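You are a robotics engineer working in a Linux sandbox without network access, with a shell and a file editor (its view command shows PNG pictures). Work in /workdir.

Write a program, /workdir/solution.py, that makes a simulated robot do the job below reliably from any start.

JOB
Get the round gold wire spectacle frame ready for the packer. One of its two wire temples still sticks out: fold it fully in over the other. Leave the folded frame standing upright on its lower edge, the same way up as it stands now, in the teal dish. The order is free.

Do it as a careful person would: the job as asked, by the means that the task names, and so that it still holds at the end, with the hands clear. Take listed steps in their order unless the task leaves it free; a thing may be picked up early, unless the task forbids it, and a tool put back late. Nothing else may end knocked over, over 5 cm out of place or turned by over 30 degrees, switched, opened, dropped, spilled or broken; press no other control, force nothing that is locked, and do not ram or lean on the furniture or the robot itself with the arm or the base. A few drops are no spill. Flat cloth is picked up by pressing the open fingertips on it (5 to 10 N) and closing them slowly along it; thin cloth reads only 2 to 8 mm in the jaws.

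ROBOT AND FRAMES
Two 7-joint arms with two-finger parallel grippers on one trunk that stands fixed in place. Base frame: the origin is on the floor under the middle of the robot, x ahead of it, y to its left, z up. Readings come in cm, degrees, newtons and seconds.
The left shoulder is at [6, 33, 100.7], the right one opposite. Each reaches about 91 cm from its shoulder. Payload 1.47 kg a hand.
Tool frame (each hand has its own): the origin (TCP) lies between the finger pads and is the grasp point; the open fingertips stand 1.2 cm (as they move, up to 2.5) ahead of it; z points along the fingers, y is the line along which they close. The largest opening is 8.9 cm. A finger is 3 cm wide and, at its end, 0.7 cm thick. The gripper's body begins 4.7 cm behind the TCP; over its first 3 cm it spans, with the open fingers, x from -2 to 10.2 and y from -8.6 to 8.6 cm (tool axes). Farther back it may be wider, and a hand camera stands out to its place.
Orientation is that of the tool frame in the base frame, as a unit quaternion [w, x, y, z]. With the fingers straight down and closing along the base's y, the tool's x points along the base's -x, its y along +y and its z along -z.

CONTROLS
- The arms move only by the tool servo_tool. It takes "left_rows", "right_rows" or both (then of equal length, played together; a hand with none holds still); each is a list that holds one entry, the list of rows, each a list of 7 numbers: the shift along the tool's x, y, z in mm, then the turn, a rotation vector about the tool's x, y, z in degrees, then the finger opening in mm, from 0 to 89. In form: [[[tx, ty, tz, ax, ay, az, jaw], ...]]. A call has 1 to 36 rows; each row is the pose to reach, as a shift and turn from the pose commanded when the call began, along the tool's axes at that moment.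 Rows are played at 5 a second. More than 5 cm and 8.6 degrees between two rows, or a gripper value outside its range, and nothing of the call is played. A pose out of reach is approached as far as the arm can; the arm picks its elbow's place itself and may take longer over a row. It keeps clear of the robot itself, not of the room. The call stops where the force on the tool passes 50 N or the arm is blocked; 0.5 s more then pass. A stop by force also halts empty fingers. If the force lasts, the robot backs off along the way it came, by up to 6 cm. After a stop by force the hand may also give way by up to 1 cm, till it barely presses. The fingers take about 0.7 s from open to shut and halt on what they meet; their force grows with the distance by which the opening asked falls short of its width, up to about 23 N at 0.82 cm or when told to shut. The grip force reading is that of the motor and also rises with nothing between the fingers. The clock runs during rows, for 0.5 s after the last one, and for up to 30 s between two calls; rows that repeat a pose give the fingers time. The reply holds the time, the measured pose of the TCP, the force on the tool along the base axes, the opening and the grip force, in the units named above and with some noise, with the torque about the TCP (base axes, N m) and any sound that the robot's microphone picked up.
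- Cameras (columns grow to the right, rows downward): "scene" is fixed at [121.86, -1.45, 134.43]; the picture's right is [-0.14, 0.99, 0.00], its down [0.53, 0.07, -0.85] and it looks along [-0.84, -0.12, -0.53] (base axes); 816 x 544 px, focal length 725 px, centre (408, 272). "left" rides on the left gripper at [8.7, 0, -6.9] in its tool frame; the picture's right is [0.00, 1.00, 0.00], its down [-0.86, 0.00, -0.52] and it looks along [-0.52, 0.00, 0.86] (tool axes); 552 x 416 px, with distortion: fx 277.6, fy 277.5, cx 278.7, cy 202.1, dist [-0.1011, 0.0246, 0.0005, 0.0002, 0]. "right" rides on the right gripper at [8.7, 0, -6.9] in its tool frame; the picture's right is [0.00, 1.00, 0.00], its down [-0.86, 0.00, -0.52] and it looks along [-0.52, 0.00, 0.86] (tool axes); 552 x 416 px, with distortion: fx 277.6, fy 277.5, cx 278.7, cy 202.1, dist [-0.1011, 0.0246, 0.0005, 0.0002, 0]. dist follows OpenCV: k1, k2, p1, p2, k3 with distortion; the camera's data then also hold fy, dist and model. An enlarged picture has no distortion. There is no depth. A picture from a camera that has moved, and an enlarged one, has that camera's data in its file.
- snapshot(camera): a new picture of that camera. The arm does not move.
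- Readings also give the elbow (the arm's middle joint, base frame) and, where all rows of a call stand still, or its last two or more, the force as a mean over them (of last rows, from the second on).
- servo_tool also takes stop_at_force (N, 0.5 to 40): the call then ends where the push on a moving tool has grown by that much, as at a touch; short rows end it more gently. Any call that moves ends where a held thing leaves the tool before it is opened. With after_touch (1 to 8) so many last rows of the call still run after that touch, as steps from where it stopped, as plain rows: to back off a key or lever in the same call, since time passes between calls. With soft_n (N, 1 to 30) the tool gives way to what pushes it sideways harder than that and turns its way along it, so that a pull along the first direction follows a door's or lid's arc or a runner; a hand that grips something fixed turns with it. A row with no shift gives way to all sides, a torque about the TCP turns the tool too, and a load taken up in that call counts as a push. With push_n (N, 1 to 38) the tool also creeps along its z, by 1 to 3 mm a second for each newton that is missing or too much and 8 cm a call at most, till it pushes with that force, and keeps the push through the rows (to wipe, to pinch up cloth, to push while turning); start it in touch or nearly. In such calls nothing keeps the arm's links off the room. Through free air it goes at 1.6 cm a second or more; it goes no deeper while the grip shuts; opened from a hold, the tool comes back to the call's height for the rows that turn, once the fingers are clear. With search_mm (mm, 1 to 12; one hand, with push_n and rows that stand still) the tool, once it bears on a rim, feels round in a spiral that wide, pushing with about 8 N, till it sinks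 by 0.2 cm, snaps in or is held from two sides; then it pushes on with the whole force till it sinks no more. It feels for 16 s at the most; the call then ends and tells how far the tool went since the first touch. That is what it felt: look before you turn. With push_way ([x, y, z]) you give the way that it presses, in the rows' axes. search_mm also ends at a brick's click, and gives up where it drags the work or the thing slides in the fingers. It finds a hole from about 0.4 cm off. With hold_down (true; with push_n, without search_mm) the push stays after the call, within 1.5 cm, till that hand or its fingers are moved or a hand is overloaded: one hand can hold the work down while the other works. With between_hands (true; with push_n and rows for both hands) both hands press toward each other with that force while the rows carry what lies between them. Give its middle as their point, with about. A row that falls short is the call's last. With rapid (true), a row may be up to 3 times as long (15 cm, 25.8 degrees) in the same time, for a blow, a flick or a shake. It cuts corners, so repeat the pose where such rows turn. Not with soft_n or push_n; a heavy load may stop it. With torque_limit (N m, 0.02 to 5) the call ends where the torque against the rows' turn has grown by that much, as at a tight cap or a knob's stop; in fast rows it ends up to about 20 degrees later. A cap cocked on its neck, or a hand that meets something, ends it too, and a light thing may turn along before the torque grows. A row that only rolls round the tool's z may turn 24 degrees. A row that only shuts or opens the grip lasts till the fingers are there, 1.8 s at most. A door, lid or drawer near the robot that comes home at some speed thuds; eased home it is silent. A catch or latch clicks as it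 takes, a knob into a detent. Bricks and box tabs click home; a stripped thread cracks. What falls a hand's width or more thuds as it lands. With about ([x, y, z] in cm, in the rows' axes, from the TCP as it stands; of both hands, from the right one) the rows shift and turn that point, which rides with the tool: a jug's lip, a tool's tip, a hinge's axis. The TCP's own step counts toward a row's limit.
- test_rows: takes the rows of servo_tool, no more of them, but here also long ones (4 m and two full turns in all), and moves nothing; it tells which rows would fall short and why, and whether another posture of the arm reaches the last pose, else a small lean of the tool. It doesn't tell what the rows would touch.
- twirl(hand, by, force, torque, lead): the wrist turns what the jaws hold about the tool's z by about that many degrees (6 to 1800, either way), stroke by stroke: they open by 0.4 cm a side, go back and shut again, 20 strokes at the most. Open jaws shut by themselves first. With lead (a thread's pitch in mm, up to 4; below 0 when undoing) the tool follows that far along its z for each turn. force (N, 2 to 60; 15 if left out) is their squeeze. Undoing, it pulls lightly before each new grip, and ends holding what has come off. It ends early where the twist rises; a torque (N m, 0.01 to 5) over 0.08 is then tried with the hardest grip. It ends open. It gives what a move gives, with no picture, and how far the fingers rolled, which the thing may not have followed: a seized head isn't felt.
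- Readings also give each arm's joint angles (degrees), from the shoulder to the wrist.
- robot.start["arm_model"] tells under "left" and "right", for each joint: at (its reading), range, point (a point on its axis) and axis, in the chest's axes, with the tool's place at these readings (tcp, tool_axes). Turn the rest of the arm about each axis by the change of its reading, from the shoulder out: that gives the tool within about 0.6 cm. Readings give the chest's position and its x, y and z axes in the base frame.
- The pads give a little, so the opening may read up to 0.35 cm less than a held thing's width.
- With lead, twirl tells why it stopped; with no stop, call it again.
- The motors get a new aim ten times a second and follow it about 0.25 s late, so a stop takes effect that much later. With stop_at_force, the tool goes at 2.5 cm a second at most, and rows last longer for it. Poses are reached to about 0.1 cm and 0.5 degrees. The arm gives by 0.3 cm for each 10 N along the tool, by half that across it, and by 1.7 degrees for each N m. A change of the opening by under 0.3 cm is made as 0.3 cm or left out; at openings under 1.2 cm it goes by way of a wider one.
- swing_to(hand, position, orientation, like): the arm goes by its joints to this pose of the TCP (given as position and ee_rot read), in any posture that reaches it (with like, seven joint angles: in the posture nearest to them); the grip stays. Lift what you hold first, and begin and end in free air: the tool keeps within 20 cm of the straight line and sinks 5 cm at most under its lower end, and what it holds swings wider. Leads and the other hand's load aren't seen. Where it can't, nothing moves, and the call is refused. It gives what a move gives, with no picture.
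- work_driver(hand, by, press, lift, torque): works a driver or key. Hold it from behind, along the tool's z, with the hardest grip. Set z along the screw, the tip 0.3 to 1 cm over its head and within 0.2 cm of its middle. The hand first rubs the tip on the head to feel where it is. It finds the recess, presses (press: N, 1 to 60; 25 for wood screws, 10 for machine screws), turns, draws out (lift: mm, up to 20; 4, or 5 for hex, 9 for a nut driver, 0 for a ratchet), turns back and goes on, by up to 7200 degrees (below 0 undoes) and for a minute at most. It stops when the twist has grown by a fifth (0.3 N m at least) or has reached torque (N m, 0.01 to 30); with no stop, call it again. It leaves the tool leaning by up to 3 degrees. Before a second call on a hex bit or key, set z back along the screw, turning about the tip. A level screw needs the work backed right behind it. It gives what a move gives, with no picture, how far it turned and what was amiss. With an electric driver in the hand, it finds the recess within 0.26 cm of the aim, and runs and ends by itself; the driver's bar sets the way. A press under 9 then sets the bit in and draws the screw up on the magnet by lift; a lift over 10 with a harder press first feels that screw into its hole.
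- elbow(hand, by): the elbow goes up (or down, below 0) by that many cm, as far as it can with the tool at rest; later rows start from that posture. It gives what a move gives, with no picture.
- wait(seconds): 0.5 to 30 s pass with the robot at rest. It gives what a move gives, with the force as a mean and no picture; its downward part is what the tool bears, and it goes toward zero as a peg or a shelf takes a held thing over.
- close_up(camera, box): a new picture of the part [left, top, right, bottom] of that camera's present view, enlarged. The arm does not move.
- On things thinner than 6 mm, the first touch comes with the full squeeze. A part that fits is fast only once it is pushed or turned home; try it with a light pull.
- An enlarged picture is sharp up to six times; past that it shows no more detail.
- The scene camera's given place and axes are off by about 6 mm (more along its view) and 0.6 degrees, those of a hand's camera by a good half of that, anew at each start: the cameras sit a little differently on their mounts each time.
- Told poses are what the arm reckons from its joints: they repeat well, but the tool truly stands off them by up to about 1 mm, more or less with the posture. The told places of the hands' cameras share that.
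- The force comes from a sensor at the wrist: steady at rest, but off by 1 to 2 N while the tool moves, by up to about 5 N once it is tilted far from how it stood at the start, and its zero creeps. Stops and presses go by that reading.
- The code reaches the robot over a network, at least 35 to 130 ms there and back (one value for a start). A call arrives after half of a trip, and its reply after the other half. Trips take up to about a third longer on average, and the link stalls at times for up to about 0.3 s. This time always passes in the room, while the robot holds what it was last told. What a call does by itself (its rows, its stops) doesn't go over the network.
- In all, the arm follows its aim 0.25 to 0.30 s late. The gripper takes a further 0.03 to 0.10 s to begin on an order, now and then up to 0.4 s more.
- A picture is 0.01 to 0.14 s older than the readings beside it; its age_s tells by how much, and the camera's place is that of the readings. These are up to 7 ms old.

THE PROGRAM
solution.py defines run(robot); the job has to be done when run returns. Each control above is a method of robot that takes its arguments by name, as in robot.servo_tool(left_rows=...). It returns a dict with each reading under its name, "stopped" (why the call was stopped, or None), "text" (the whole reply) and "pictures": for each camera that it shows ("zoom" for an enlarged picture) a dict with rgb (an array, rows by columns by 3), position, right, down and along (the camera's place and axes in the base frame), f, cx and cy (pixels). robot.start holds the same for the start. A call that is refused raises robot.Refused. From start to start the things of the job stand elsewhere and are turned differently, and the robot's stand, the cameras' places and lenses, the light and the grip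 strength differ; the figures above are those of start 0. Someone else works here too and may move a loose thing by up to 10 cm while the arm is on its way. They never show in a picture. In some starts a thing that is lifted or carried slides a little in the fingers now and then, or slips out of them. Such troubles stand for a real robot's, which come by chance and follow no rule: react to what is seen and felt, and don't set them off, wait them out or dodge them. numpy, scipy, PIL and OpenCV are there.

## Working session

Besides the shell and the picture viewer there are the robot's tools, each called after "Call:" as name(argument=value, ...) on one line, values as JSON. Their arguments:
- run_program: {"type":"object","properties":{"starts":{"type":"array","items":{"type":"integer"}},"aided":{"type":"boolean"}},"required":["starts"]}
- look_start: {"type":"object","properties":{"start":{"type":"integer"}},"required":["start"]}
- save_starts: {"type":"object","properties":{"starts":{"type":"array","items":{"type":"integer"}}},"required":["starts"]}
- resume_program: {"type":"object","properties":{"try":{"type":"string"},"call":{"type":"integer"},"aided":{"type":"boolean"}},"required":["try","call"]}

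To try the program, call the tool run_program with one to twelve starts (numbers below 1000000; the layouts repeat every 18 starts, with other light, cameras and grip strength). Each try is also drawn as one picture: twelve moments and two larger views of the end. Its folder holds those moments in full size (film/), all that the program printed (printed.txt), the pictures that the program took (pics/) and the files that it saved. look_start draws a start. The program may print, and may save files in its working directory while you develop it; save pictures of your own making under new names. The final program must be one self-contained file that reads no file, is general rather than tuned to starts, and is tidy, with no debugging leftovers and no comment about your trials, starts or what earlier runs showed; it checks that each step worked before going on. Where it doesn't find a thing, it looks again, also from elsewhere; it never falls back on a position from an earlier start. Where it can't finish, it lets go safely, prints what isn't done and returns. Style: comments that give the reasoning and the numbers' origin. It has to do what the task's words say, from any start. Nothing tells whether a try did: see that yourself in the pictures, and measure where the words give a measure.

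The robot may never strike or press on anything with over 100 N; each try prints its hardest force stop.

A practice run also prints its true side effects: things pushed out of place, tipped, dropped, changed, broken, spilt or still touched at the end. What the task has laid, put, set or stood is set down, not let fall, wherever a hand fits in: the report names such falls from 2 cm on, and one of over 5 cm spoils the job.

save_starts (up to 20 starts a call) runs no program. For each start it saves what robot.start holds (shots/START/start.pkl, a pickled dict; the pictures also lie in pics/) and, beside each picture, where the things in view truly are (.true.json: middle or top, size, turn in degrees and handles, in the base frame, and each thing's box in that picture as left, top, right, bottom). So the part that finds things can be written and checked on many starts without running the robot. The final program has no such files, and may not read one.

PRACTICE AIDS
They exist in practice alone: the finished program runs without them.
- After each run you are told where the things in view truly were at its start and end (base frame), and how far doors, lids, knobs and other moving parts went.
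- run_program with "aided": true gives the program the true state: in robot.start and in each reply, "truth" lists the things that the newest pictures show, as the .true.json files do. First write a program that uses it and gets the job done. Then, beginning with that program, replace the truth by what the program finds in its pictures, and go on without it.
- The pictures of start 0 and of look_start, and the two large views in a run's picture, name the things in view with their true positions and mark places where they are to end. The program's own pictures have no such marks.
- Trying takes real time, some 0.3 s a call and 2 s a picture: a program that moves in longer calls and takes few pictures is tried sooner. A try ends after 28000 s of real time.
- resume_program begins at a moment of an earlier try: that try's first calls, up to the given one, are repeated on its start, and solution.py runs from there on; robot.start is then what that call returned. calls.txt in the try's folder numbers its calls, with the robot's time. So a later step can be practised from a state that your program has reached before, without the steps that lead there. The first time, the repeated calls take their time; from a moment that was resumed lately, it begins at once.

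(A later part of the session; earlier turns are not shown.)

View /workdir/runs/011_start42/film.png

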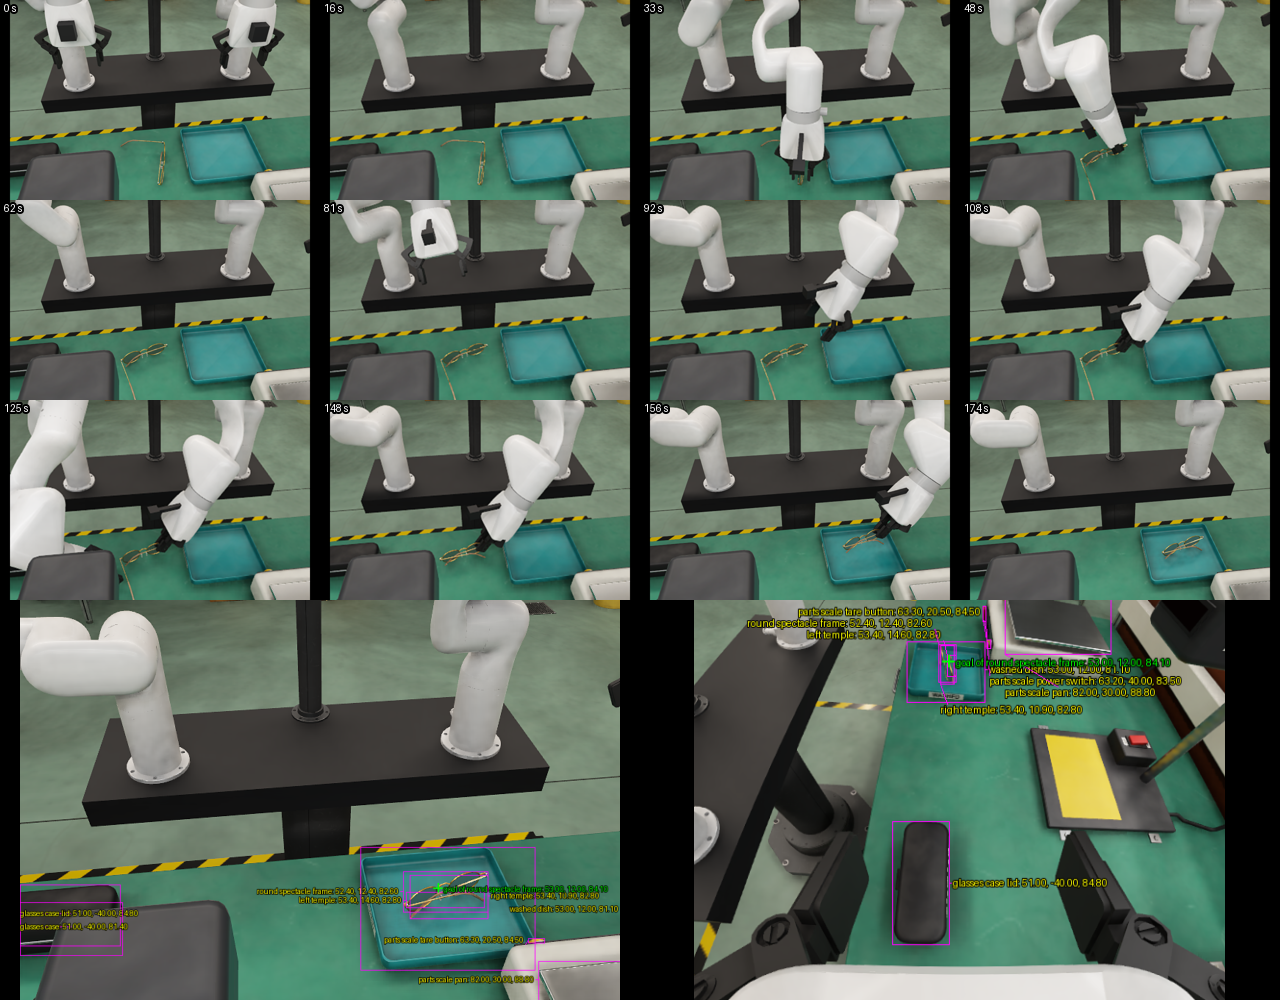

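Call:
run_program(starts=[44,45,46,47,48,50,51,52], aided=true)

```text
start 44: the program ran to its end; ended at 167 s after 114 calls; force stops 0; side effects: none; picture: runs/012_start44/film.png
truly, at the start (base frame, cm): left temple middle [66.4, -4.7, 82.4], turned to 82.7 degrees (shut 8.0, open 90.0); round spectacle frame middle [71.8, -13.6, 82.2], turned 64.0 degrees; washed dish middle [63.2, 7.3, 81.1], turned 1.0 degrees; glasses case lid middle [61.0, -45.0, 84.8], turned to -0.0 degrees (shut 0.0, open 100.0); glasses case middle [61.0, -45.0, 81.4], turned -90.0 degrees; right temple middle [72.2, -11.8, 82.4], turned to 0.4 degrees (shut 0.0, open 90.0); parts scale tare button middle [73.3, 15.5, 84.5], slid to -0.0 (shut 0.0, open 0.4)
truly, at the end (base frame, cm): left temple middle [62.8, 9.4, 82.8], turned to 8.0 degrees (shut 8.0, open 90.0); round spectacle frame middle [62.0, 7.2, 82.6], turned -67.0 degrees; washed dish middle [63.2, 7.3, 81.1], turned 1.0 degrees; glasses case lid middle [61.0, -45.0, 84.8], turned to -0.0 degrees (shut 0.0, open 100.0); glasses case middle [61.0, -45.0, 81.4], turned -90.0 degrees; parts scale power switch middle [73.2, 35.0, 83.5], turned to -0.0 degrees (shut 0.0, open 20.0); parts scale tare button middle [73.3, 15.5, 84.5], slid to -0.0 (shut 0.0, open 0.4); right temple middle [63.1, 5.8, 82.8], turned to 0.0 degrees (shut 0.0, open 90.0); label printer power switch middle [85.2, -62.2, 84.1], turned to -0.0 degrees (shut 0.0, open 20.0); parts scale pan middle [92.0, 25.0, 88.8], slid to -0.0 (shut -0.1, open 1.2)
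truly, parts that move: left temple turns from 8 (shut) to 90 (open) degrees: 82.7 at the start, 8 to 82.9 on the way, 8 at the end; glasses case lid turns from 0 (shut) to 100 (open) degrees: -0 at the start, -0 to -0 on the way, -0 at the end; right temple turns from 0 (shut) to 90 (open) degrees: 0.4 at the start, -0 to 0.4 on the way, 0 at the end; parts scale tare button slides from 0 (shut) to 4 (open) mm: -0 at the start, -0 to -0 on the way, -0 at the end; parts scale power switch turns from 0 (shut) to 20 (open) degrees: -0 at the start, -0 to -0 on the way, -0 at the end; parts scale pan slides from -1 (shut) to 12 (open) mm: -0 at the start, -0 to -0 on the way, -0 at the end; label printer power switch turns from 0 (shut) to 20 (open) degrees: -0 at the start, -0 to -0 on the way, -0 at the end; bar code reader power switch turns from 0 (shut) to 20 (open) degrees: -0 at the start, -0 to -0 on the way, -0 at the end
Done: the folded frame stands upright in the dish.

start 45: the program ran to its end; ended at 146 s after 104 calls; force stops 0; side effects: none; picture: runs/012_start45/film.png
truly, at the start (base frame, cm): left temple middle [81.3, -44.9, 82.4], turned to 90.0 degrees (shut 8.0, open 90.0); round spectacle frame middle [81.3, -33.9, 82.2], turned -144.0 degrees; washed dish middle [73.0, 12.0, 81.1], turned 0.0 degrees; parts scale tare button middle [83.3, 20.5, 84.5], slid to -0.0 (shut 0.0, open 0.4); white inner box middle [69.0, 15.8, 64.8], turned -90.0 degrees
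truly, at the end (base frame, cm): left temple middle [73.3, 14.2, 82.8], turned to 8.0 degrees (shut 8.0, open 90.0); round spectacle frame middle [72.3, 12.0, 82.6], turned -71.0 degrees; washed dish middle [73.0, 12.0, 81.1], turned 0.0 degrees; glasses case lid middle [71.0, -40.0, 84.8], turned to -0.0 degrees (shut 0.0, open 100.0); glasses case middle [71.0, -40.0, 81.4], turned -90.0 degrees; right temple middle [73.3, 10.5, 82.8], turned to 0.0 degrees (shut 0.0, open 90.0); parts scale tare button middle [83.3, 20.5, 84.5], slid to -0.0 (shut 0.0, open 0.4); parts scale power switch middle [83.2, 40.0, 83.5], turned to -0.0 degrees (shut 0.0, open 20.0)
truly, parts that move: left temple turns from 8 (shut) to 90 (open) degrees: 90 at the start, 8 to 90 on the way, 8 at the end; parts scale tare button slides from 0 (shut) to 4 (open) mm: -0 at the start, -0 to -0 on the way, -0 at the end; glasses case lid turns from 0 (shut) to 100 (open) degrees: -0 at the start, -0 to -0 on the way, -0 at the end; right temple turns from 0 (shut) to 90 (open) degrees: 0 at the start, 0 to 0 on the way, 0 at the end; parts scale power switch turns from 0 (shut) to 20 (open) degrees: -0 at the start, -0 to -0 on the way, -0 at the end; label printer power switch turns from 0 (shut) to 20 (open) degrees: -0 at the start, -0 to -0 on the way, -0 at the end; bar code reader power switch turns from 0 (shut) to 20 (open) degrees: -0 at the start, -0 to -0 on the way, -0 at the end; label printer lid turns from 0 (shut) to 98 (open) degrees: -0 at the start, -0 to -0 on the way, -0 at the end
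Done: the folded frame stands upright in the dish.

start 46: the program ran to its end; ended at 149 s after 110 calls; force stops 0; side effects: none; picture: runs/012_start46/film.png
truly, at the start (base frame, cm): left temple middle [79.8, -48.2, 82.4], turned to 90.0 degrees (shut 8.0, open 90.0); round spectacle frame middle [75.7, -38.0, 82.2], turned -121.0 degrees; washed dish middle [68.0, 7.0, 81.1], turned 0.0 degrees; glasses case lid middle [66.0, -45.0, 84.8], turned to -0.0 degrees (shut 0.0, open 100.0); glasses case middle [66.0, -45.0, 81.4], turned -90.0 degrees; right temple middle [75.2, -39.7, 82.4], turned to 0.0 degrees (shut 0.0, open 90.0); parts scale tare button middle [78.3, 15.5, 84.5], slid to -0.0 (shut 0.0, open 0.4)
truly, at the end (base frame, cm): left temple middle [69.6, 9.0, 82.8], turned to 8.0 degrees (shut 8.0, open 90.0); round spectacle frame middle [68.0, 7.3, 82.6], turned -90.0 degrees; washed dish middle [68.0, 7.0, 81.1], turned 0.0 degrees; glasses case lid middle [66.0, -45.0, 84.8], turned to -0.0 degrees (shut 0.0, open 100.0); glasses case middle [66.0, -45.0, 81.4], turned -90.0 degrees; parts scale power switch middle [78.1, 35.0, 83.5], turned to -0.0 degrees (shut 0.0, open 20.0); parts scale tare button middle [78.3, 15.5, 84.5], slid to -0.0 (shut 0.0, open 0.4); right temple middle [68.4, 5.5, 82.8], turned to 0.0 degrees (shut 0.0, open 90.0)
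truly, parts that move: left temple turns from 8 (shut) to 90 (open) degrees: 90 at the start, 8 to 90 on the way, 8 at the end; glasses case lid turns from 0 (shut) to 100 (open) degrees: -0 at the start, -0 to -0 on the way, -0 at the end; right temple turns from 0 (shut) to 90 (open) degrees: 0 at the start, 0 to 0 on the way, 0 at the end; parts scale tare button slides from 0 (shut) to 4 (open) mm: -0 at the start, -0 to -0 on the way, -0 at the end; parts scale power switch turns from 0 (shut) to 20 (open) degrees: -0 at the start, -0 to -0 on the way, -0 at the end; label printer power switch turns from 0 (shut) to 20 (open) degrees: -0 at the start, -0 to -0 on the way, -0 at the end; bar code reader power switch turns from 0 (shut) to 20 (open) degrees: -0 at the start, -0 to -0 on the way, -0 at the end; label printer lid turns from 0 (shut) to 98 (open) degrees: -0 at the start, -0 to -0 on the way, -0 at the end
Done: the folded frame stands upright in the dish.

start 47: the program ran to its end; ended at 156 s after 117 calls; force stops 0; side effects: none; picture: runs/012_start47/film.png
truly, at the start (base frame, cm): left temple middle [62.8, -16.8, 82.4], turned to 90.0 degrees (shut 8.0, open 90.0); round spectacle frame middle [70.1, -8.4, 82.2], turned 176.0 degrees; washed dish middle [58.0, 7.0, 81.1], turned 0.0 degrees; glasses case lid middle [56.0, -45.0, 84.8], turned to -0.0 degrees (shut 0.0, open 100.0); glasses case middle [56.0, -45.0, 81.4], turned -90.0 degrees; right temple middle [68.2, -8.7, 82.4], turned to 0.0 degrees (shut 0.0, open 90.0); parts scale tare button middle [68.3, 15.5, 84.5], slid to -0.0 (shut 0.0, open 0.4)
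truly, at the end (base frame, cm): left temple middle [60.0, 9.6, 82.8], turned to 8.0 degrees (shut 8.0, open 90.0); round spectacle frame middle [58.5, 7.8, 82.6], turned -85.0 degrees; washed dish middle [58.0, 7.0, 81.1], turned 0.0 degrees; glasses case lid middle [56.0, -45.0, 84.8], turned to -0.0 degrees (shut 0.0, open 100.0); glasses case middle [56.0, -45.0, 81.4], turned -90.0 degrees; parts scale power switch middle [68.2, 35.0, 83.5], turned to -0.0 degrees (shut 0.0, open 20.0); parts scale tare button middle [68.3, 15.5, 84.5], slid to -0.0 (shut 0.0, open 0.4); right temple middle [59.1, 6.0, 82.8], turned to 0.0 degrees (shut 0.0, open 90.0); parts scale pan middle [87.0, 25.0, 88.8], slid to -0.0 (shut -0.1, open 1.2); label printer power switch middle [80.2, -62.2, 84.1], turned to -0.0 degrees (shut 0.0, open 20.0)
truly, parts that move: left temple turns from 8 (shut) to 90 (open) degrees: 90 at the start, 8 to 90 on the way, 8 at the end; glasses case lid turns from 0 (shut) to 100 (open) degrees: -0 at the start, -0 to -0 on the way, -0 at the end; right temple turns from 0 (shut) to 90 (open) degrees: 0 at the start, 0 to 0.1 on the way, 0 at the end; parts scale tare button slides from 0 (shut) to 4 (open) mm: -0 at the start, -0 to -0 on the way, -0 at the end; parts scale pan slides from -1 (shut) to 12 (open) mm: -0 at the start, -0 to -0 on the way, -0 at the end; label printer power switch turns from 0 (shut) to 20 (open) degrees: -0 at the start, -0 to -0 on the way, -0 at the end; parts scale power switch turns from 0 (shut) to 20 (open) degrees: -0 at the start, -0 to -0 on the way, -0 at the end; bar code reader power switch turns from 0 (shut) to 20 (open) degrees: -0 at the start, -0 to -0 on the way, -0 at the end
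Done: the folded frame stands upright in the dish.

start 48: the program ran to its end; ended at 105 s after 78 calls; force stops 0; side effects: none; picture: runs/012_start48/film.png
truly, at the start (base frame, cm): left temple middle [78.9, -7.1, 82.4], turned to 90.0 degrees (shut 8.0, open 90.0); round spectacle frame middle [83.1, -17.3, 82.2], turned 59.0 degrees; washed dish middle [68.0, 7.0, 81.1], turned 0.0 degrees; glasses case lid middle [66.0, -45.0, 84.8], turned to -0.0 degrees (shut 0.0, open 100.0); glasses case middle [66.0, -45.0, 81.4], turned -90.0 degrees
truly, at the end (base frame, cm): left temple middle [66.7, 5.7, 82.8], turned to 8.0 degrees (shut 8.0, open 90.0); round spectacle frame middle [68.9, 6.4, 82.6], turned 61.0 degrees; washed dish middle [68.0, 7.0, 81.1], turned 0.0 degrees; glasses case lid middle [66.0, -45.0, 84.8], turned to -0.0 degrees (shut 0.0, open 100.0); glasses case middle [66.0, -45.0, 81.4], turned -90.0 degrees; parts scale power switch middle [78.2, 35.0, 83.5], turned to -0.0 degrees (shut 0.0, open 20.0); right temple middle [69.4, 8.2, 82.8], turned to 0.0 degrees (shut 0.0, open 90.0); parts scale tare button middle [78.3, 15.5, 84.5], slid to -0.0 (shut 0.0, open 0.4)
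truly, parts that move: left temple turns from 8 (shut) to 90 (open) degrees: 90 at the start, 8 to 90 on the way, 8 at the end; glasses case lid turns from 0 (shut) to 100 (open) degrees: -0 at the start, -0 to -0 on the way, -0 at the end; parts scale power switch turns from 0 (shut) to 20 (open) degrees: -0 at the start, -0 to -0 on the way, -0 at the end; parts scale tare button slides from 0 (shut) to 4 (open) mm: -0 at the start, -0 to -0 on the way, -0 at the end; right temple turns from 0 (shut) to 90 (open) degrees: 0 at the start, 0 to 0 on the way, 0 at the end; bar code reader power switch turns from 0 (shut) to 20 (open) degrees: -0 at the start, -0 to -0 on the way, -0 at the end; label printer power switch turns from 0 (shut) to 20 (open) degrees: -0 at the start, -0 to -0 on the way, -0 at the end; packing bench left drawer slides from 0 (shut) to 340 (open) mm: 0 at the start, 0 to 0 on the way, 0 at the end
Done: the folded frame stands upright in the dish.

start 50: the program ran to its end; ended at 119 s after 84 calls; force stops 0; side effects: none; picture: runs/012_start50/film.png
truly, at the start (base frame, cm): left temple middle [49.4, -2.8, 82.2], turned to 90.0 degrees (shut 8.0, open 90.0); round spectacle frame middle [57.6, -10.2, 82.2], turned 84.0 degrees; washed dish middle [58.0, 12.0, 81.1], turned 0.0 degrees; right temple middle [57.3, -8.4, 82.4], turned to 0.0 degrees (shut 0.0, open 90.0); parts scale tare button middle [68.3, 20.5, 84.5], slid to -0.0 (shut 0.0, open 0.4); glasses case lid middle [56.0, -40.0, 84.8], turned to -0.0 degrees (shut 0.0, open 100.0); glasses case middle [56.0, -40.0, 81.4], turned -90.0 degrees; parts scale power switch middle [68.2, 40.0, 83.5], turned to -0.0 degrees (shut 0.0, open 20.0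); white inner box middle [54.0, 15.8, 64.8], turned -90.0 degrees; white inner box middle [54.0, 34.2, 64.8], turned -90.0 degrees; packing bench left drawer middle [62.0, 25.0, 64.8], slid to 0.0 (shut 0.0, open 34.0)
truly, at the end (base frame, cm): left temple middle [56.9, 10.0, 82.8], turned to 8.0 degrees (shut 8.0, open 90.0); round spectacle frame middle [58.2, 12.0, 82.6], turned 101.0 degrees; washed dish middle [58.0, 12.0, 81.1], turned 0.0 degrees; glasses case lid middle [56.0, -40.0, 84.8], turned to -0.0 degrees (shut 0.0, open 100.0); glasses case middle [56.0, -40.0, 81.4], turned -90.0 degrees; parts scale tare button middle [68.3, 20.5, 84.5], slid to -0.0 (shut 0.0, open 0.4); parts scale power switch middle [68.2, 40.0, 83.5], turned to -0.0 degrees (shut 0.0, open 20.0); right temple middle [57.3, 13.7, 82.8], turned to 0.0 degrees (shut 0.0, open 90.0); label printer power switch middle [80.2, -57.2, 84.1], turned to -0.0 degrees (shut 0.0, open 20.0); parts scale pan middle [87.0, 30.0, 88.8], slid to -0.0 (shut -0.1, open 1.2)
truly, parts that move: left temple turns from 8 (shut) to 90 (open) degrees: 90 at the start, 8 to 90 on the way, 8 at the end; right temple turns from 0 (shut) to 90 (open) degrees: 0 at the start, 0 to 0 on the way, 0 at the end; parts scale tare button slides from 0 (shut) to 4 (open) mm: -0 at the start, -0 to -0 on the way, -0 at the end; glasses case lid turns from 0 (shut) to 100 (open) degrees: -0 at the start, -0 to -0 on the way, -0 at the end; parts scale power switch turns from 0 (shut) to 20 (open) degrees: -0 at the start, -0 to -0 on the way, -0 at the end; packing bench left drawer slides from 0 (shut) to 340 (open) mm: 0 at the start, 0 to 0 on the way, 0 at the end; parts scale pan slides from -1 (shut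) to 12 (open) mm: -0 at the start, -0 to -0 on the way, -0 at the end; label printer power switch turns from 0 (shut) to 20 (open) degrees: -0 at the start, -0 to -0 on the way, -0 at the end
Done: the folded frame stands upright in the dish.

start 51: the program ran to its end; ended at 147 s after 115 calls; force stops 0; side effects: none; picture: runs/012_start51/film.png
truly, at the start (base frame, cm): left temple middle [65.8, -35.2, 82.4], turned to 90.0 degrees (shut 8.0, open 90.0); round spectacle frame middle [74.9, -29.0, 82.2], turned 161.0 degrees; washed dish middle [68.0, 2.0, 81.1], turned 0.0 degrees; parts scale tare button middle [78.3, 10.5, 84.5], slid to -0.0 (shut 0.0, open 0.4); glasses case lid middle [66.0, -50.0, 84.8], turned to -0.0 degrees (shut 0.0, open 100.0)
truly, at the end (base frame, cm): left temple middle [68.3, 4.0, 82.8], turned to 8.0 degrees (shut 8.0, open 90.0); round spectacle frame middle [66.7, 2.3, 82.6], turned -90.0 degrees; washed dish middle [68.0, 2.0, 81.1], turned 0.0 degrees; glasses case lid middle [66.0, -50.0, 84.8], turned to -0.0 degrees (shut 0.0, open 100.0); glasses case middle [66.0, -50.0, 81.4], turned -90.0 degrees; parts scale power switch middle [78.2, 30.0, 83.5], turned to -0.0 degrees (shut 0.0, open 20.0); parts scale tare button middle [78.3, 10.5, 84.5], slid to -0.0 (shut 0.0, open 0.4); right temple middle [67.2, 0.5, 82.8], turned to 0.0 degrees (shut 0.0, open 90.0)
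truly, parts that move: left temple turns from 8 (shut) to 90 (open) degrees: 90 at the start, 8 to 90 on the way, 8 at the end; parts scale tare button slides from 0 (shut) to 4 (open) mm: -0 at the start, -0 to -0 on the way, -0 at the end; glasses case lid turns from 0 (shut) to 100 (open) degrees: -0 at the start, -0 to -0 on the way, -0 at the end; parts scale power switch turns from 0 (shut) to 20 (open) degrees: -0 at the start, -0 to -0 on the way, -0 at the end; right temple turns from 0 (shut) to 90 (open) degrees: 0 at the start, 0 to 0 on the way, 0 at the end; bar code reader power switch turns from 0 (shut) to 20 (open) degrees: -0 at the start, -0 to -0 on the way, -0 at the end; label printer power switch turns from 0 (shut) to 20 (open) degrees: -0 at the start, -0 to -0 on the way, -0 at the end; packing bench left drawer slides from 0 (shut) to 340 (open) mm: 0 at the start, 0 to 0 on the way, 0 at the end
Done: the folded frame stands upright in the dish.

start 52: the program ran to its end; ended at 156 s after 111 calls; force stops 0; side effects: none; picture: runs/012_start52/film.png
truly, at the start (base frame, cm): left temple middle [69.5, -10.5, 82.4], turned to 90.0 degrees (shut 8.0, open 90.0); round spectacle frame middle [76.2, -1.8, 82.2], turned 179.0 degrees; washed dish middle [73.0, 22.0, 81.1], turned 0.0 degrees; right temple middle [74.4, -2.2, 82.4], turned to 0.0 degrees (shut 0.0, open 90.0)
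truly, at the end (base frame, cm): left temple middle [74.1, 24.1, 82.8], turned to 8.2 degrees (shut 8.0, open 90.0); round spectacle frame middle [73.1, 21.9, 82.6], turned -72.0 degrees; washed dish middle [73.0, 22.0, 81.1], turned 0.0 degrees; glasses case lid middle [71.0, -30.0, 84.8], turned to -0.0 degrees (shut 0.0, open 100.0); right temple middle [74.1, 20.4, 82.8], turned to 0.0 degrees (shut 0.0, open 90.0); glasses case middle [71.0, -30.0, 81.4], turned -90.0 degrees; parts scale tare button middle [83.3, 30.5, 84.5], slid to -0.0 (shut 0.0, open 0.4)
truly, parts that move: left temple turns from 8 (shut) to 90 (open) degrees: 90 at the start, 8 to 90 on the way, 8.2 at the end; right temple turns from 0 (shut) to 90 (open) degrees: 0 at the start, 0 to 0 on the way, 0 at the end; parts scale tare button slides from 0 (shut) to 4 (open) mm: -0 at the start, -0 to -0 on the way, -0 at the end; glasses case lid turns from 0 (shut) to 100 (open) degrees: -0 at the start, -0 to -0 on the way, -0 at the end; packing bench left drawer slides from 0 (shut) to 340 (open) mm: 0 at the start, 0 to 0 on the way, 0 at the end; bar code reader power switch turns from 0 (shut) to 20 (open) degrees: -0 at the start, -0 to -0 on the way, -0 at the end; parts scale power switch turns from 0 (shut) to 20 (open) degrees: -0 at the start, -0 to -0 on the way, -0 at the end; parts scale pan slides from -1 (shut) to 12 (open) mm: -0 at the start, -0 to -0 on the way, -0 at the end
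Done: the folded frame stands upright in the dish.
```

```bash
cd /workdir; for s in 44 45 46 47 48 50 51 52; do echo == $s; grep -E "CHOOSE|SETBACK|SURVEY|END|REFUSED" runs/012_start$s/log.txt | cut -c1-150| sed 's/todo.*\]//'; done; grep -h "IS_GOOD False" runs/01[12]*/log.txt | cut -c1-200; cp -r src my/src_v1
```

```text
== 44
[   9.7 #8] SURVEY dish err [-0.1 -0.3 -0.1]  th=82.2 tilt=0.6
[  19.9 #15] CHOOSE right lens-1 tilt-15 flip+1 open31 c0.0 [] folds=False stops=4 to [ 56.  -15.   83.1] yaw -75
[  64.9 #43] SURVEY dish err [-0.1 -0.2 -0. ]  th=82.5 tilt=0.8
[  75.1 #50] CHOOSE left lens-1 tilt-35 flip+1 open30 c1.0 [(37, 1)] folds=True stops=1 to [ 56.1 -15.2  80. ] yaw -74
[ 139.0 #88] CHOOSE left lens-1 tilt-35 flip+1 open30 c1.0 [(37, 1)] folds=False stops=4 to [61.8  7.3 82.9] yaw -68
[ 165.4 #114] SURVEY dish err [-0.  -0.2 -0.1]  th=7.9 tilt=0.6
[ 165.4 #114] END th=8.0 tilt=0.6 off=[-1.2 -0.1  0.4]
== 45
[   9.7 #8] SURVEY dish err [ 0.2 -0.  -0.5]  th=90.0 tilt=0.4
[  17.5 #13] CHOOSE right lens-1 tilt35 flip-1 open31 c3.4 [] folds=False stops=5 to [65.4 -9.  82.7] yaw -90
[  53.7 #39] SURVEY dish err [ 0.4 -0.3 -0.9]  th=89.9 tilt=0.6
[  61.6 #44] CHOOSE left lens-1 tilt-45 flip+1 open30 c2.7 [(20, 1), (30, 1), (37, 1)] folds=True stops=1 to [65.4 -8.8 79.6] yaw -89
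[ 123.6 #82] CHOOSE left lens-1 tilt-45 flip+1 open30 c2.7 [(20, 1), (30, 1), (37, 1)] folds=False stops=4 to [72.3 12.  82.7] yaw -71
[ 144.3 #104] SURVEY dish err [ 0.1 -0.2 -0.8]  th=8.0 tilt=0.8
[ 144.3 #104] END th=8.0 tilt=0.6 off=[-0.7  0.   0.4]
== 46
[  15.4 #9] SURVEY dish err [ 0.3 -0.  -0.1]  th=89.8 tilt=0.4
[  22.5 #14] CHOOSE right lens-1 tilt35 flip-1 open31 c2.0 [] folds=False stops=4 to [ 63.6 -12.   83.3] yaw -90
[  59.2 #43] SURVEY dish err [ 0.3 -0.3 -0.4]  th=89.9 tilt=0.4
[  66.5 #48] CHOOSE left lens-1 tilt-45 flip+1 open30 c2.7 [(20, 1), (30, 1), (37, 1)] folds=True stops=1 to [ 63.8 -12.1  79.9] yaw -88
[ 127.3 #86] CHOOSE left lens-1 tilt-44 flip+1 open30 c2.7 [(20, 1), (30, 1), (37, 1)] folds=False stops=4 to [67.9  7.3 83.2] yaw -90
[ 148.6 #110] SURVEY dish err [ 0.4  0.  -0.1]  th=8.0 tilt=0.7
[ 148.6 #110] END th=8.0 tilt=0.6 off=[-0.   0.3  0.4]
== 47
[   9.6 #8] SURVEY dish err [ 0.6 -0.4  0.7]  th=89.6 tilt=0.1
[  21.0 #17] CHOOSE right lens+1 tilt15 flip-1 open31 c1.0 [] folds=False stops=4 to [ 60.1 -18.   83.5] yaw -90
[  57.7 #46] SURVEY dish err [ 0.6 -0.4  0.7]  th=86.6 tilt=0.4
[  69.3 #55] CHOOSE left lens-1 tilt-35 flip+1 open30 c1.5 [(37, 1)] folds=True stops=1 to [ 60.5 -17.9  80.4] yaw -94
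[ 133.2 #93] CHOOSE left lens-1 tilt-34 flip+1 open30 c1.5 [(37, 1)] folds=False stops=4 to [58.3  7.8 83.2] yaw -85
[ 155.2 #117] SURVEY dish err [ 0.2 -0.8 -0. ]  th=7.8 tilt=1.1
[ 155.2 #117] END th=8.0 tilt=0.6 off=[0.5 0.8 0.4]
== 48
[   9.7 #8] SURVEY dish err [ 0.3 -0.3  0. ]  th=89.6 tilt=0.8
[  17.6 #13] CHOOSE right lens-1 tilt-45 flip+1 open30 c3.6 [(20, 1), (30, 1), (37, 1)] folds=True stops=4 to [66.8 27.  83.3] yaw 60
[  83.0 #56] CHOOSE right lens-1 tilt-43 flip+1 open30 c3.6 [(20, 1), (30, 1), (37, 1)] folds=False stops=4 to [68.8  6.6 83.2] yaw 61
[ 104.2 #78] SURVEY dish err [ 0.3 -0.3  0.1]  th=7.9 tilt=0.8
[ 104.2 #78] END th=8.0 tilt=0.6 off=[ 0.9 -0.6  0.4]
== 50
[   9.7 #8] SURVEY dish err [-0.  -0.2 -0.5]  th=90.1 tilt=1.6
[  19.8 #15] CHOOSE right lens-1 tilt-25 flip-1 open31 c1.2 [(20, 1), (30, 1)] folds=True stops=4 to [ 63.  -12.   82.6] yaw 90
[  89.0 #59] CHOOSE right lens-1 tilt-25 flip-1 open31 c1.2 [(20, 1), (30, 1)] folds=False stops=4 to [58.2 11.9 82.9] yaw 101
[ 118.2 #84] SURVEY dish err [-0.  -0.2 -0.5]  th=7.9 tilt=0.7
[ 118.2 #84] END th=8.0 tilt=0.6 off=[0.2 0.  0.4]
== 51
[   9.6 #8] SURVEY dish err [-0.5  0.3 -0.2]  th=89.5 tilt=0.3
[  16.9 #13] CHOOSE right lens-1 tilt25 flip-1 open31 c0.3 [] folds=False stops=4 to [ 60.5 -18.   82.9] yaw -75
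[  52.4 #41] SURVEY dish err [-0.2  0.2  0.4]  th=90.0 tilt=0.2
[  59.6 #46] CHOOSE left lens-1 tilt-45 flip+1 open30 c2.7 [(20, 1), (30, 1), (37, 1)] folds=True stops=4 to [ 60.5 -18.   82.8] yaw -90
[ 125.2 #91] CHOOSE left lens-1 tilt-46 flip+1 open30 c2.7 [(20, 1), (30, 1), (37, 1)] folds=False stops=4 to [66.7  2.3 82.8] yaw -90
[ 146.4 #115] SURVEY dish err [-0.2  0.2  0.4]  th=8.0 tilt=0.2
[ 146.4 #115] END th=8.0 tilt=0.6 off=[-1.3  0.3  0.4]
== 52
[   9.6 #8] SURVEY dish err [ 0.5 -0.3 -0.3]  th=90.4 tilt=0.2
[  17.5 #13] CHOOSE right lens+1 tilt25 flip-1 open25 c1.5 [] folds=False stops=4 to [65.5  3.  83.3] yaw -105
[  48.3 #38] SURVEY dish err [ 0.4 -0.2 -0.3]  th=88.4 tilt=0.4
[  56.2 #43] CHOOSE left lens-1 tilt-25 flip-1 open31 c4.4 [(20, 1), (30, 1)] folds=True stops=4 to [65.5  3.  83.2] yaw -105
[ 128.0 #88] CHOOSE left lens-1 tilt-25 flip-1 open31 c4.4 [(20, 1), (30, 1)] folds=False stops=4 to [73.1 22.  83.3] yaw -71
[ 154.9 #111] SURVEY dish err [ 0.5 -0.2 -0.3]  th=8.3 tilt=0.5
[ 154.9 #111] END th=8.2 tilt=0.6 off=[ 0.1 -0.1  0.4]
[ 114.3 #77] IS_GOOD False dp=[-0.07  0.15  0.04] dr=[ 0.4 -0.2  0.1] th=8.1/8.0 [('l', 0.93, 0.99), ('r', 0.87, 0.67), ('s', 0.33, 0.95)]
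[  35.3 #26] IS_GOOD False dp=[-0.04 -0.   -0.19] dr=[-0.4  0.5 -0. ] th=89.5/90.0 [('l', 0.54, 0.99), ('r', 0.57, 0.96), ('s', 0.53, 1.0)]
[  38.5 #27] IS_GOOD False dp=[ 0.4   0.08 -0.46] dr=[ 0.1 -0.4 -0. ] th=89.4/89.8 [('l', 0.45, 0.99), ('r', 0.56, 0.98), ('s', 0.42, 1.0)]
[  41.2 #27] IS_GOOD False dp=[-0.23  0.01 -0.1 ] dr=[-0.1 -0.2 -0.1] th=89.5/89.8 [('l', 0.44, 0.99), ('r', 0.49, 0.95), ('s', 0.55, 1.0)]
[  80.5 #57] IS_GOOD False dp=[-0.01  0.05  0.09] dr=[ 0.   0.5 -0.1] th=90.0/89.3 [('l', 0.76, 0.56), ('r', 0.93, 0.93), ('s', 0.58, 0.84)]
```

```bash
cd /workdir; for s in 011_start36 011_start40 011_start42 012_start44 012_start48 012_start52; do grep -h "PUT_DISH" runs/$s/log.txt | sed 's/.*PUT_DISH//' | uniq | tr '\n' ' '; echo; done; sed -n 1,200p runs/012_start48/log.txt | cut -c1-190 | sed -n 12,75p
```

```text
 [68.6  1.4 79. ] -0  [68.6  1.8 79.6] 0  [68.5  1.4 78.9] -0  [68.3  1.9 79.7] -1  [67.8  1.1 80.3] 90  [68.3  1.6 80.3] 6  [68.4  1.4 78.8] -0 
 [58.1  2.2 79.2] -180  [58.1  2.1 79.4] -0  [58.1  2.2 79.2] 180  [58.1  2.2 79.3] -0  [57.3  2.5 79.3] 88  [58.   2.3 79.3] -1  [58.1  2.2 79.3] 0 
 [53.1 12.5 79.9] 0  [53.2 12.4 79.7] -180  [53.1 12.5 79.9] 0  [53.2 12.4 79.7] 0  [53.  12.7 79.6] 178  [53.1 12.7 79.6] 0  [53.1 12.4 79.9] 0 
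 [63.1  7.  79.9] 0  [63.1  6.7 79.9] -180  [63.1  7.1 80. ] 1  [63.1  6.9 80. ] -180  [62.3  7.5 79.7] 2  [63.   7.4 79.7] -180  [63.2  7.1 79.9] 0 
 [68.3  6.7 80. ] -180  [68.2  6.7 80.1] 1  [68.4  6.8 80. ] 1  [68.1  6.6 80. ] 1  [68.3  6.7 80.1] 0 
 [73.5 21.7 79.7] -0  [73.5 21.8 80.1] 0  [73.4 21.8 79.7] -0  [73.5 21.8 80. ] 180  [73.5 22.2 80.1] -1  [73.5 21.9 80.1] 1  [73.5 21.8 79.7] 0 
[  17.6 #13] CHOOSE right lens-1 tilt-45 flip+1 open30 c3.6 [(20, 1), (30, 1), (37, 1)] folds=True stops=4 to [66.8 27.  83.3] yaw 60
[  17.6 #13] TAKE
[  22.3 #14]   r n=11 [77.19, -26.49, 89.26] w=8.89 F=[-0.3, 0.1, 0.3] q7=-102 fr=[ 83.1 -17.3  80. ] yaw=59 tilt=0 th=90.0  
[  22.3 #16] IS_GOOD True dp=[ 0.14  0.11 -0.02] dr=[-0.  -0.3  0.5] th=89.4/90.0 [('l', 0.95, 0.99), ('r', 0.93, 0.98), ('s', 1.0, 0.94), ('r', 0.96, 0.99), ('r', 0.98, 0.98)]
[  24.1 #17]   r n=2 [77.36, -26.6, 89.18] w=2.99 F=[-0.4, 0.1, 0.3] q7=-100 fr=[ 83.1 -17.3  80. ] yaw=59 tilt=0 th=90.0  
[  27.8 #18]   r n=7 [79.87, -22.3, 84.32] w=2.99 F=[-0.1, 0.0, 0.5] q7=-99 fr=[ 83.1 -17.3  80. ] yaw=59 tilt=0 th=90.0  
[  29.8 #19]   r n=6 [79.87, -22.3, 84.34] w=0.97 F=[-0.5, 0.1, 0.5] q7=-99 fr=[ 83.  -17.1  80.1] yaw=62 tilt=2 th=89.4  
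[  29.8 #19] CARRY
[  37.4 #20]   r n=35 [67.78, 10.74, 87.45] w=0.97 F=[-0.3, 0.0, 0.0] q7=-79 fr=[71.  16.  83.3] yaw=61 tilt=2 th=89.4 tip=[-4.3  0.1  2.5] z=[ 0.69 -0.01 -0.72]  
[  40.3 #21]   r n=11 [63.7, 21.84, 87.52] w=0.97 F=[-0.2, 0.2, -0.3] q7=-62 fr=[66.9 27.1 83.3] yaw=62 tilt=2 th=89.4 tip=[-4.3  0.2  2.6] z=[ 0.69 -0.01 -0.72]  
[  40.3 #27] IS_GOOD True dp=[-0.15  0.14 -0.04] dr=[ 0.3 -0.3  0.2] th=88.3/89.4 [('l', 0.7, 0.98), ('r', 0.87, 0.97), ('s', 0.86, 1.0)]
[  40.3 #27] LOWER
[  42.5 #28]   r n=3 [63.77, 21.95, 85.75] w=0.97 F=[-0.3, 0.2, 0.0] q7=-57 fr=[67.1 27.  81.4] yaw=61 tilt=1 th=89.4 tip=[-4.3  0.4  2.6] z=[ 0.68 -0.02 -0.73]  
[  46.1 #29]   r n=26 [63.84, 22.0, 84.34] w=0.97 F=[-0.1, 0.0, 0.7] q7=-58 fr=[67.1 27.1 80. ] yaw=60 tilt=0 th=89.2 tip=[-4.3  0.2  2.5] z=[ 0.69 -0.02 -0.73] STOP stopped in row 15 (right
[  46.1 #29] FOLD
[  47.2 #30]   r n=2 [63.79, 21.98, 84.68] w=0.97 F=[-0.2, 0.2, -0.1] q7=-57 fr=[67.1 27.1 80.4] yaw=59 tilt=0 th=89.3 tip=[-4.4  0.2  2.5] z=[ 0.69 -0.01 -0.73]  
[  54.4 #31]   l n=33 [68.51, 40.27, 90.97] w=8.89 F=[-0.1, 0.2, -0.1] q7=48 fr=[67.1 27.1 80.4] yaw=60 tilt=0 th=89.3 tip=[-4.4  0.2  2.5] z=[ 0.69 -0.02 -0.73]  
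[  54.4 #37] IS_GOOD True dp=[ 0.11  0.16 -0.18] dr=[-0.8  0.1  0.3] th=89.4/89.3 [('l', 0.9, 0.94), ('r', 0.93, 0.99), ('s', 0.84, 1.0)]
[  56.8 #38]   l n=2 [68.51, 40.25, 90.99] w=0.0 F=[-0.1, 0.2, 0.0] q7=48 fr=[67.1 27.1 80.4] yaw=60 tilt=0 th=89.3 tip=[-4.4  0.2  2.5] z=[ 0.69 -0.02 -0.73]  
[  57.8 #39]   l n=2 [68.63, 40.77, 90.85] w=0.0 F=[0.2, 0.3, 0.0] q7=47 fr=[67.1 27.1 80.4] yaw=59 tilt=0 th=89.3 tip=[-4.4  0.2  2.5] z=[ 0.69 -0.01 -0.73]  
[  61.5 #40]   l n=7 [67.52, 38.52, 84.22] w=0.0 F=[-0.1, 0.1, 0.1] q7=46 fr=[67.1 27.1 80.4] yaw=60 tilt=1 th=89.3 tip=[-4.4  0.2  2.5] z=[ 0.68 -0.01 -0.73]  
[  66.7 #41]   l n=23 [64.98, 31.47, 84.29] w=0.0 F=[0.0, 0.2, -0.2] q7=50 fr=[67.1 27.1 80.4] yaw=60 tilt=1 th=21.9 tip=[-4.4  0.2  2.5] z=[ 0.68 -0.01 -0.73]  
[  70.4 #42]   l n=21 [65.92, 29.98, 84.33] w=0.0 F=[-0.6, 1.0, -0.5] q7=52 fr=[67.3 26.9 80.4] yaw=58 tilt=2 th=8.0 tip=[-4.4  0.2  2.5] z=[ 0.69  0.01 -0.72] STOP stopped in row 16 (left h
[  71.4 #43]   l n=2 [65.28, 30.31, 84.34] w=0.0 F=[0.0, 0.1, -0.2] q7=51 fr=[67.3 26.9 80.4] yaw=58 tilt=2 th=8.0 tip=[-4.4  0.2  2.5] z=[ 0.69  0.01 -0.72]  
[  73.5 #44]   l n=7 [66.46, 32.45, 90.94] w=0.0 F=[-0.2, 0.1, 0.2] q7=52 fr=[67.3 26.9 80.4] yaw=58 tilt=2 th=8.0 tip=[-4.4  0.2  2.5] z=[ 0.69  0.01 -0.72]  
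[  75.1 #45]   l n=2 [66.47, 32.46, 90.86] w=8.86 F=[0.0, 0.0, 0.0] q7=52 fr=[67.3 26.9 80.4] yaw=58 tilt=2 th=8.0 tip=[-4.4  0.2  2.5] z=[ 0.69  0.01 -0.72]  
[  75.1 #51] IS_GOOD True dp=[ 0.01  0.16 -0.16] dr=[-0.4 -0.8 -0.1] th=7.8/8.0 [('l', 0.91, 0.98), ('r', 0.92, 0.99), ('s', 0.82, 1.0)]
[  83.0 #52]   l n=33 [40.26, 35.84, 111.17] w=8.86 F=[-0.2, 0.1, -0.4] q7=-121 fr=[67.3 26.9 80.4] yaw=58 tilt=2 th=8.0 tip=[-4.4  0.2  2.5] z=[ 0.69  0.01 -0.72]  
[  83.0 #52] BRING_OVER_DISH
[  83.0 #55] PUT_DISH [68.4  6.8 80. ] 1
[  83.0 #56] CHOOSE right lens-1 tilt-43 flip+1 open30 c3.6 [(20, 1), (30, 1), (37, 1)] folds=False stops=4 to [68.8  6.6 83.2] yaw 61
[  83.0 #56] CARRY
[  88.9 #57]   r n=23 [65.84, 1.22, 87.72] w=0.97 F=[-0.2, 0.4, -0.1] q7=-86 fr=[69.   6.4 83.3] yaw=61 tilt=1 th=8.0 tip=[-4.4  0.3  2.5] z=[ 0.69  0.01 -0.72]  
[  88.9 #63] IS_GOOD True dp=[-0.03  0.23 -0.04] dr=[-0.9 -0.1  0.2] th=7.9/8.0 [('l', 0.85, 0.92), ('r', 0.86, 0.99), ('s', 0.82, 1.0)]
[  88.9 #66] PUT_DISH [68.1  6.6 80. ] 1
[  88.9 #66] LOWER
[  91.6 #67]   r n=3 [65.83, 1.22, 85.85] w=0.97 F=[-0.1, 0.3, 0.1] q7=-92 fr=[68.9  6.4 81.5] yaw=61 tilt=1 th=8.0 tip=[-4.3  0.2  2.6] z=[ 0.69  0.01 -0.72]  
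[  94.8 #68]   r n=25 [65.88, 1.19, 84.76] w=0.97 F=[-0.2, 0.3, 0.6] q7=-94 fr=[69.   6.4 80.4] yaw=61 tilt=1 th=8.0 tip=[-4.3  0.2  2.6] z=[ 0.69  0.01 -0.72] STOP stopped in row 13 (right 
[  94.8 #68] RELEASE
[  96.0 #69]   r n=2 [65.88, 1.19, 84.76] w=1.33 F=[-0.3, 0.1, 0.3] q7=-94 fr=[68.9  6.4 80.4] yaw=61 tilt=1 th=8.0  
[  99.0 #70]   r n=12 [63.57, -3.03, 89.78] w=1.37 F=[-0.1, 0.3, 0.1] q7=-92 fr=[68.9  6.4 80.4] yaw=61 tilt=1 th=8.0  
[ 100.8 #71]   l n=5 [53.34, 29.99, 111.14] w=8.86 F=[-0.2, 0.1, -0.2] q7=-127 fr=[68.9  6.4 80.4] yaw=61 tilt=1 th=8.0  
[ 104.2 #72]   r n=14 [53.12, -46.0, 111.24] w=8.89 F=[-0.3, 0.4, 0.3] q7=-130 fr=[68.9  6.4 80.4] yaw=61 tilt=1 th=8.0  
[ 104.2 #75] PUT_DISH [68.3  6.7 80.1] 0
[ 104.2 #78] IS_GOOD True dp=[-0.22 -0.12  0.06] dr=[-0.3  0.4  0.8] th=7.9/8.0 [('l', 0.89, 0.99), ('r', 0.65, 1.0), ('s', 0.93, 0.99)]
[ 104.2 #78] SURVEY dish err [ 0.3 -0.3  0.1] todo [] th=7.9 tilt=0.8
[ 104.2 #78] END th=8.0 tilt=0.6 off=[ 0.9 -0.6  0.4]
```

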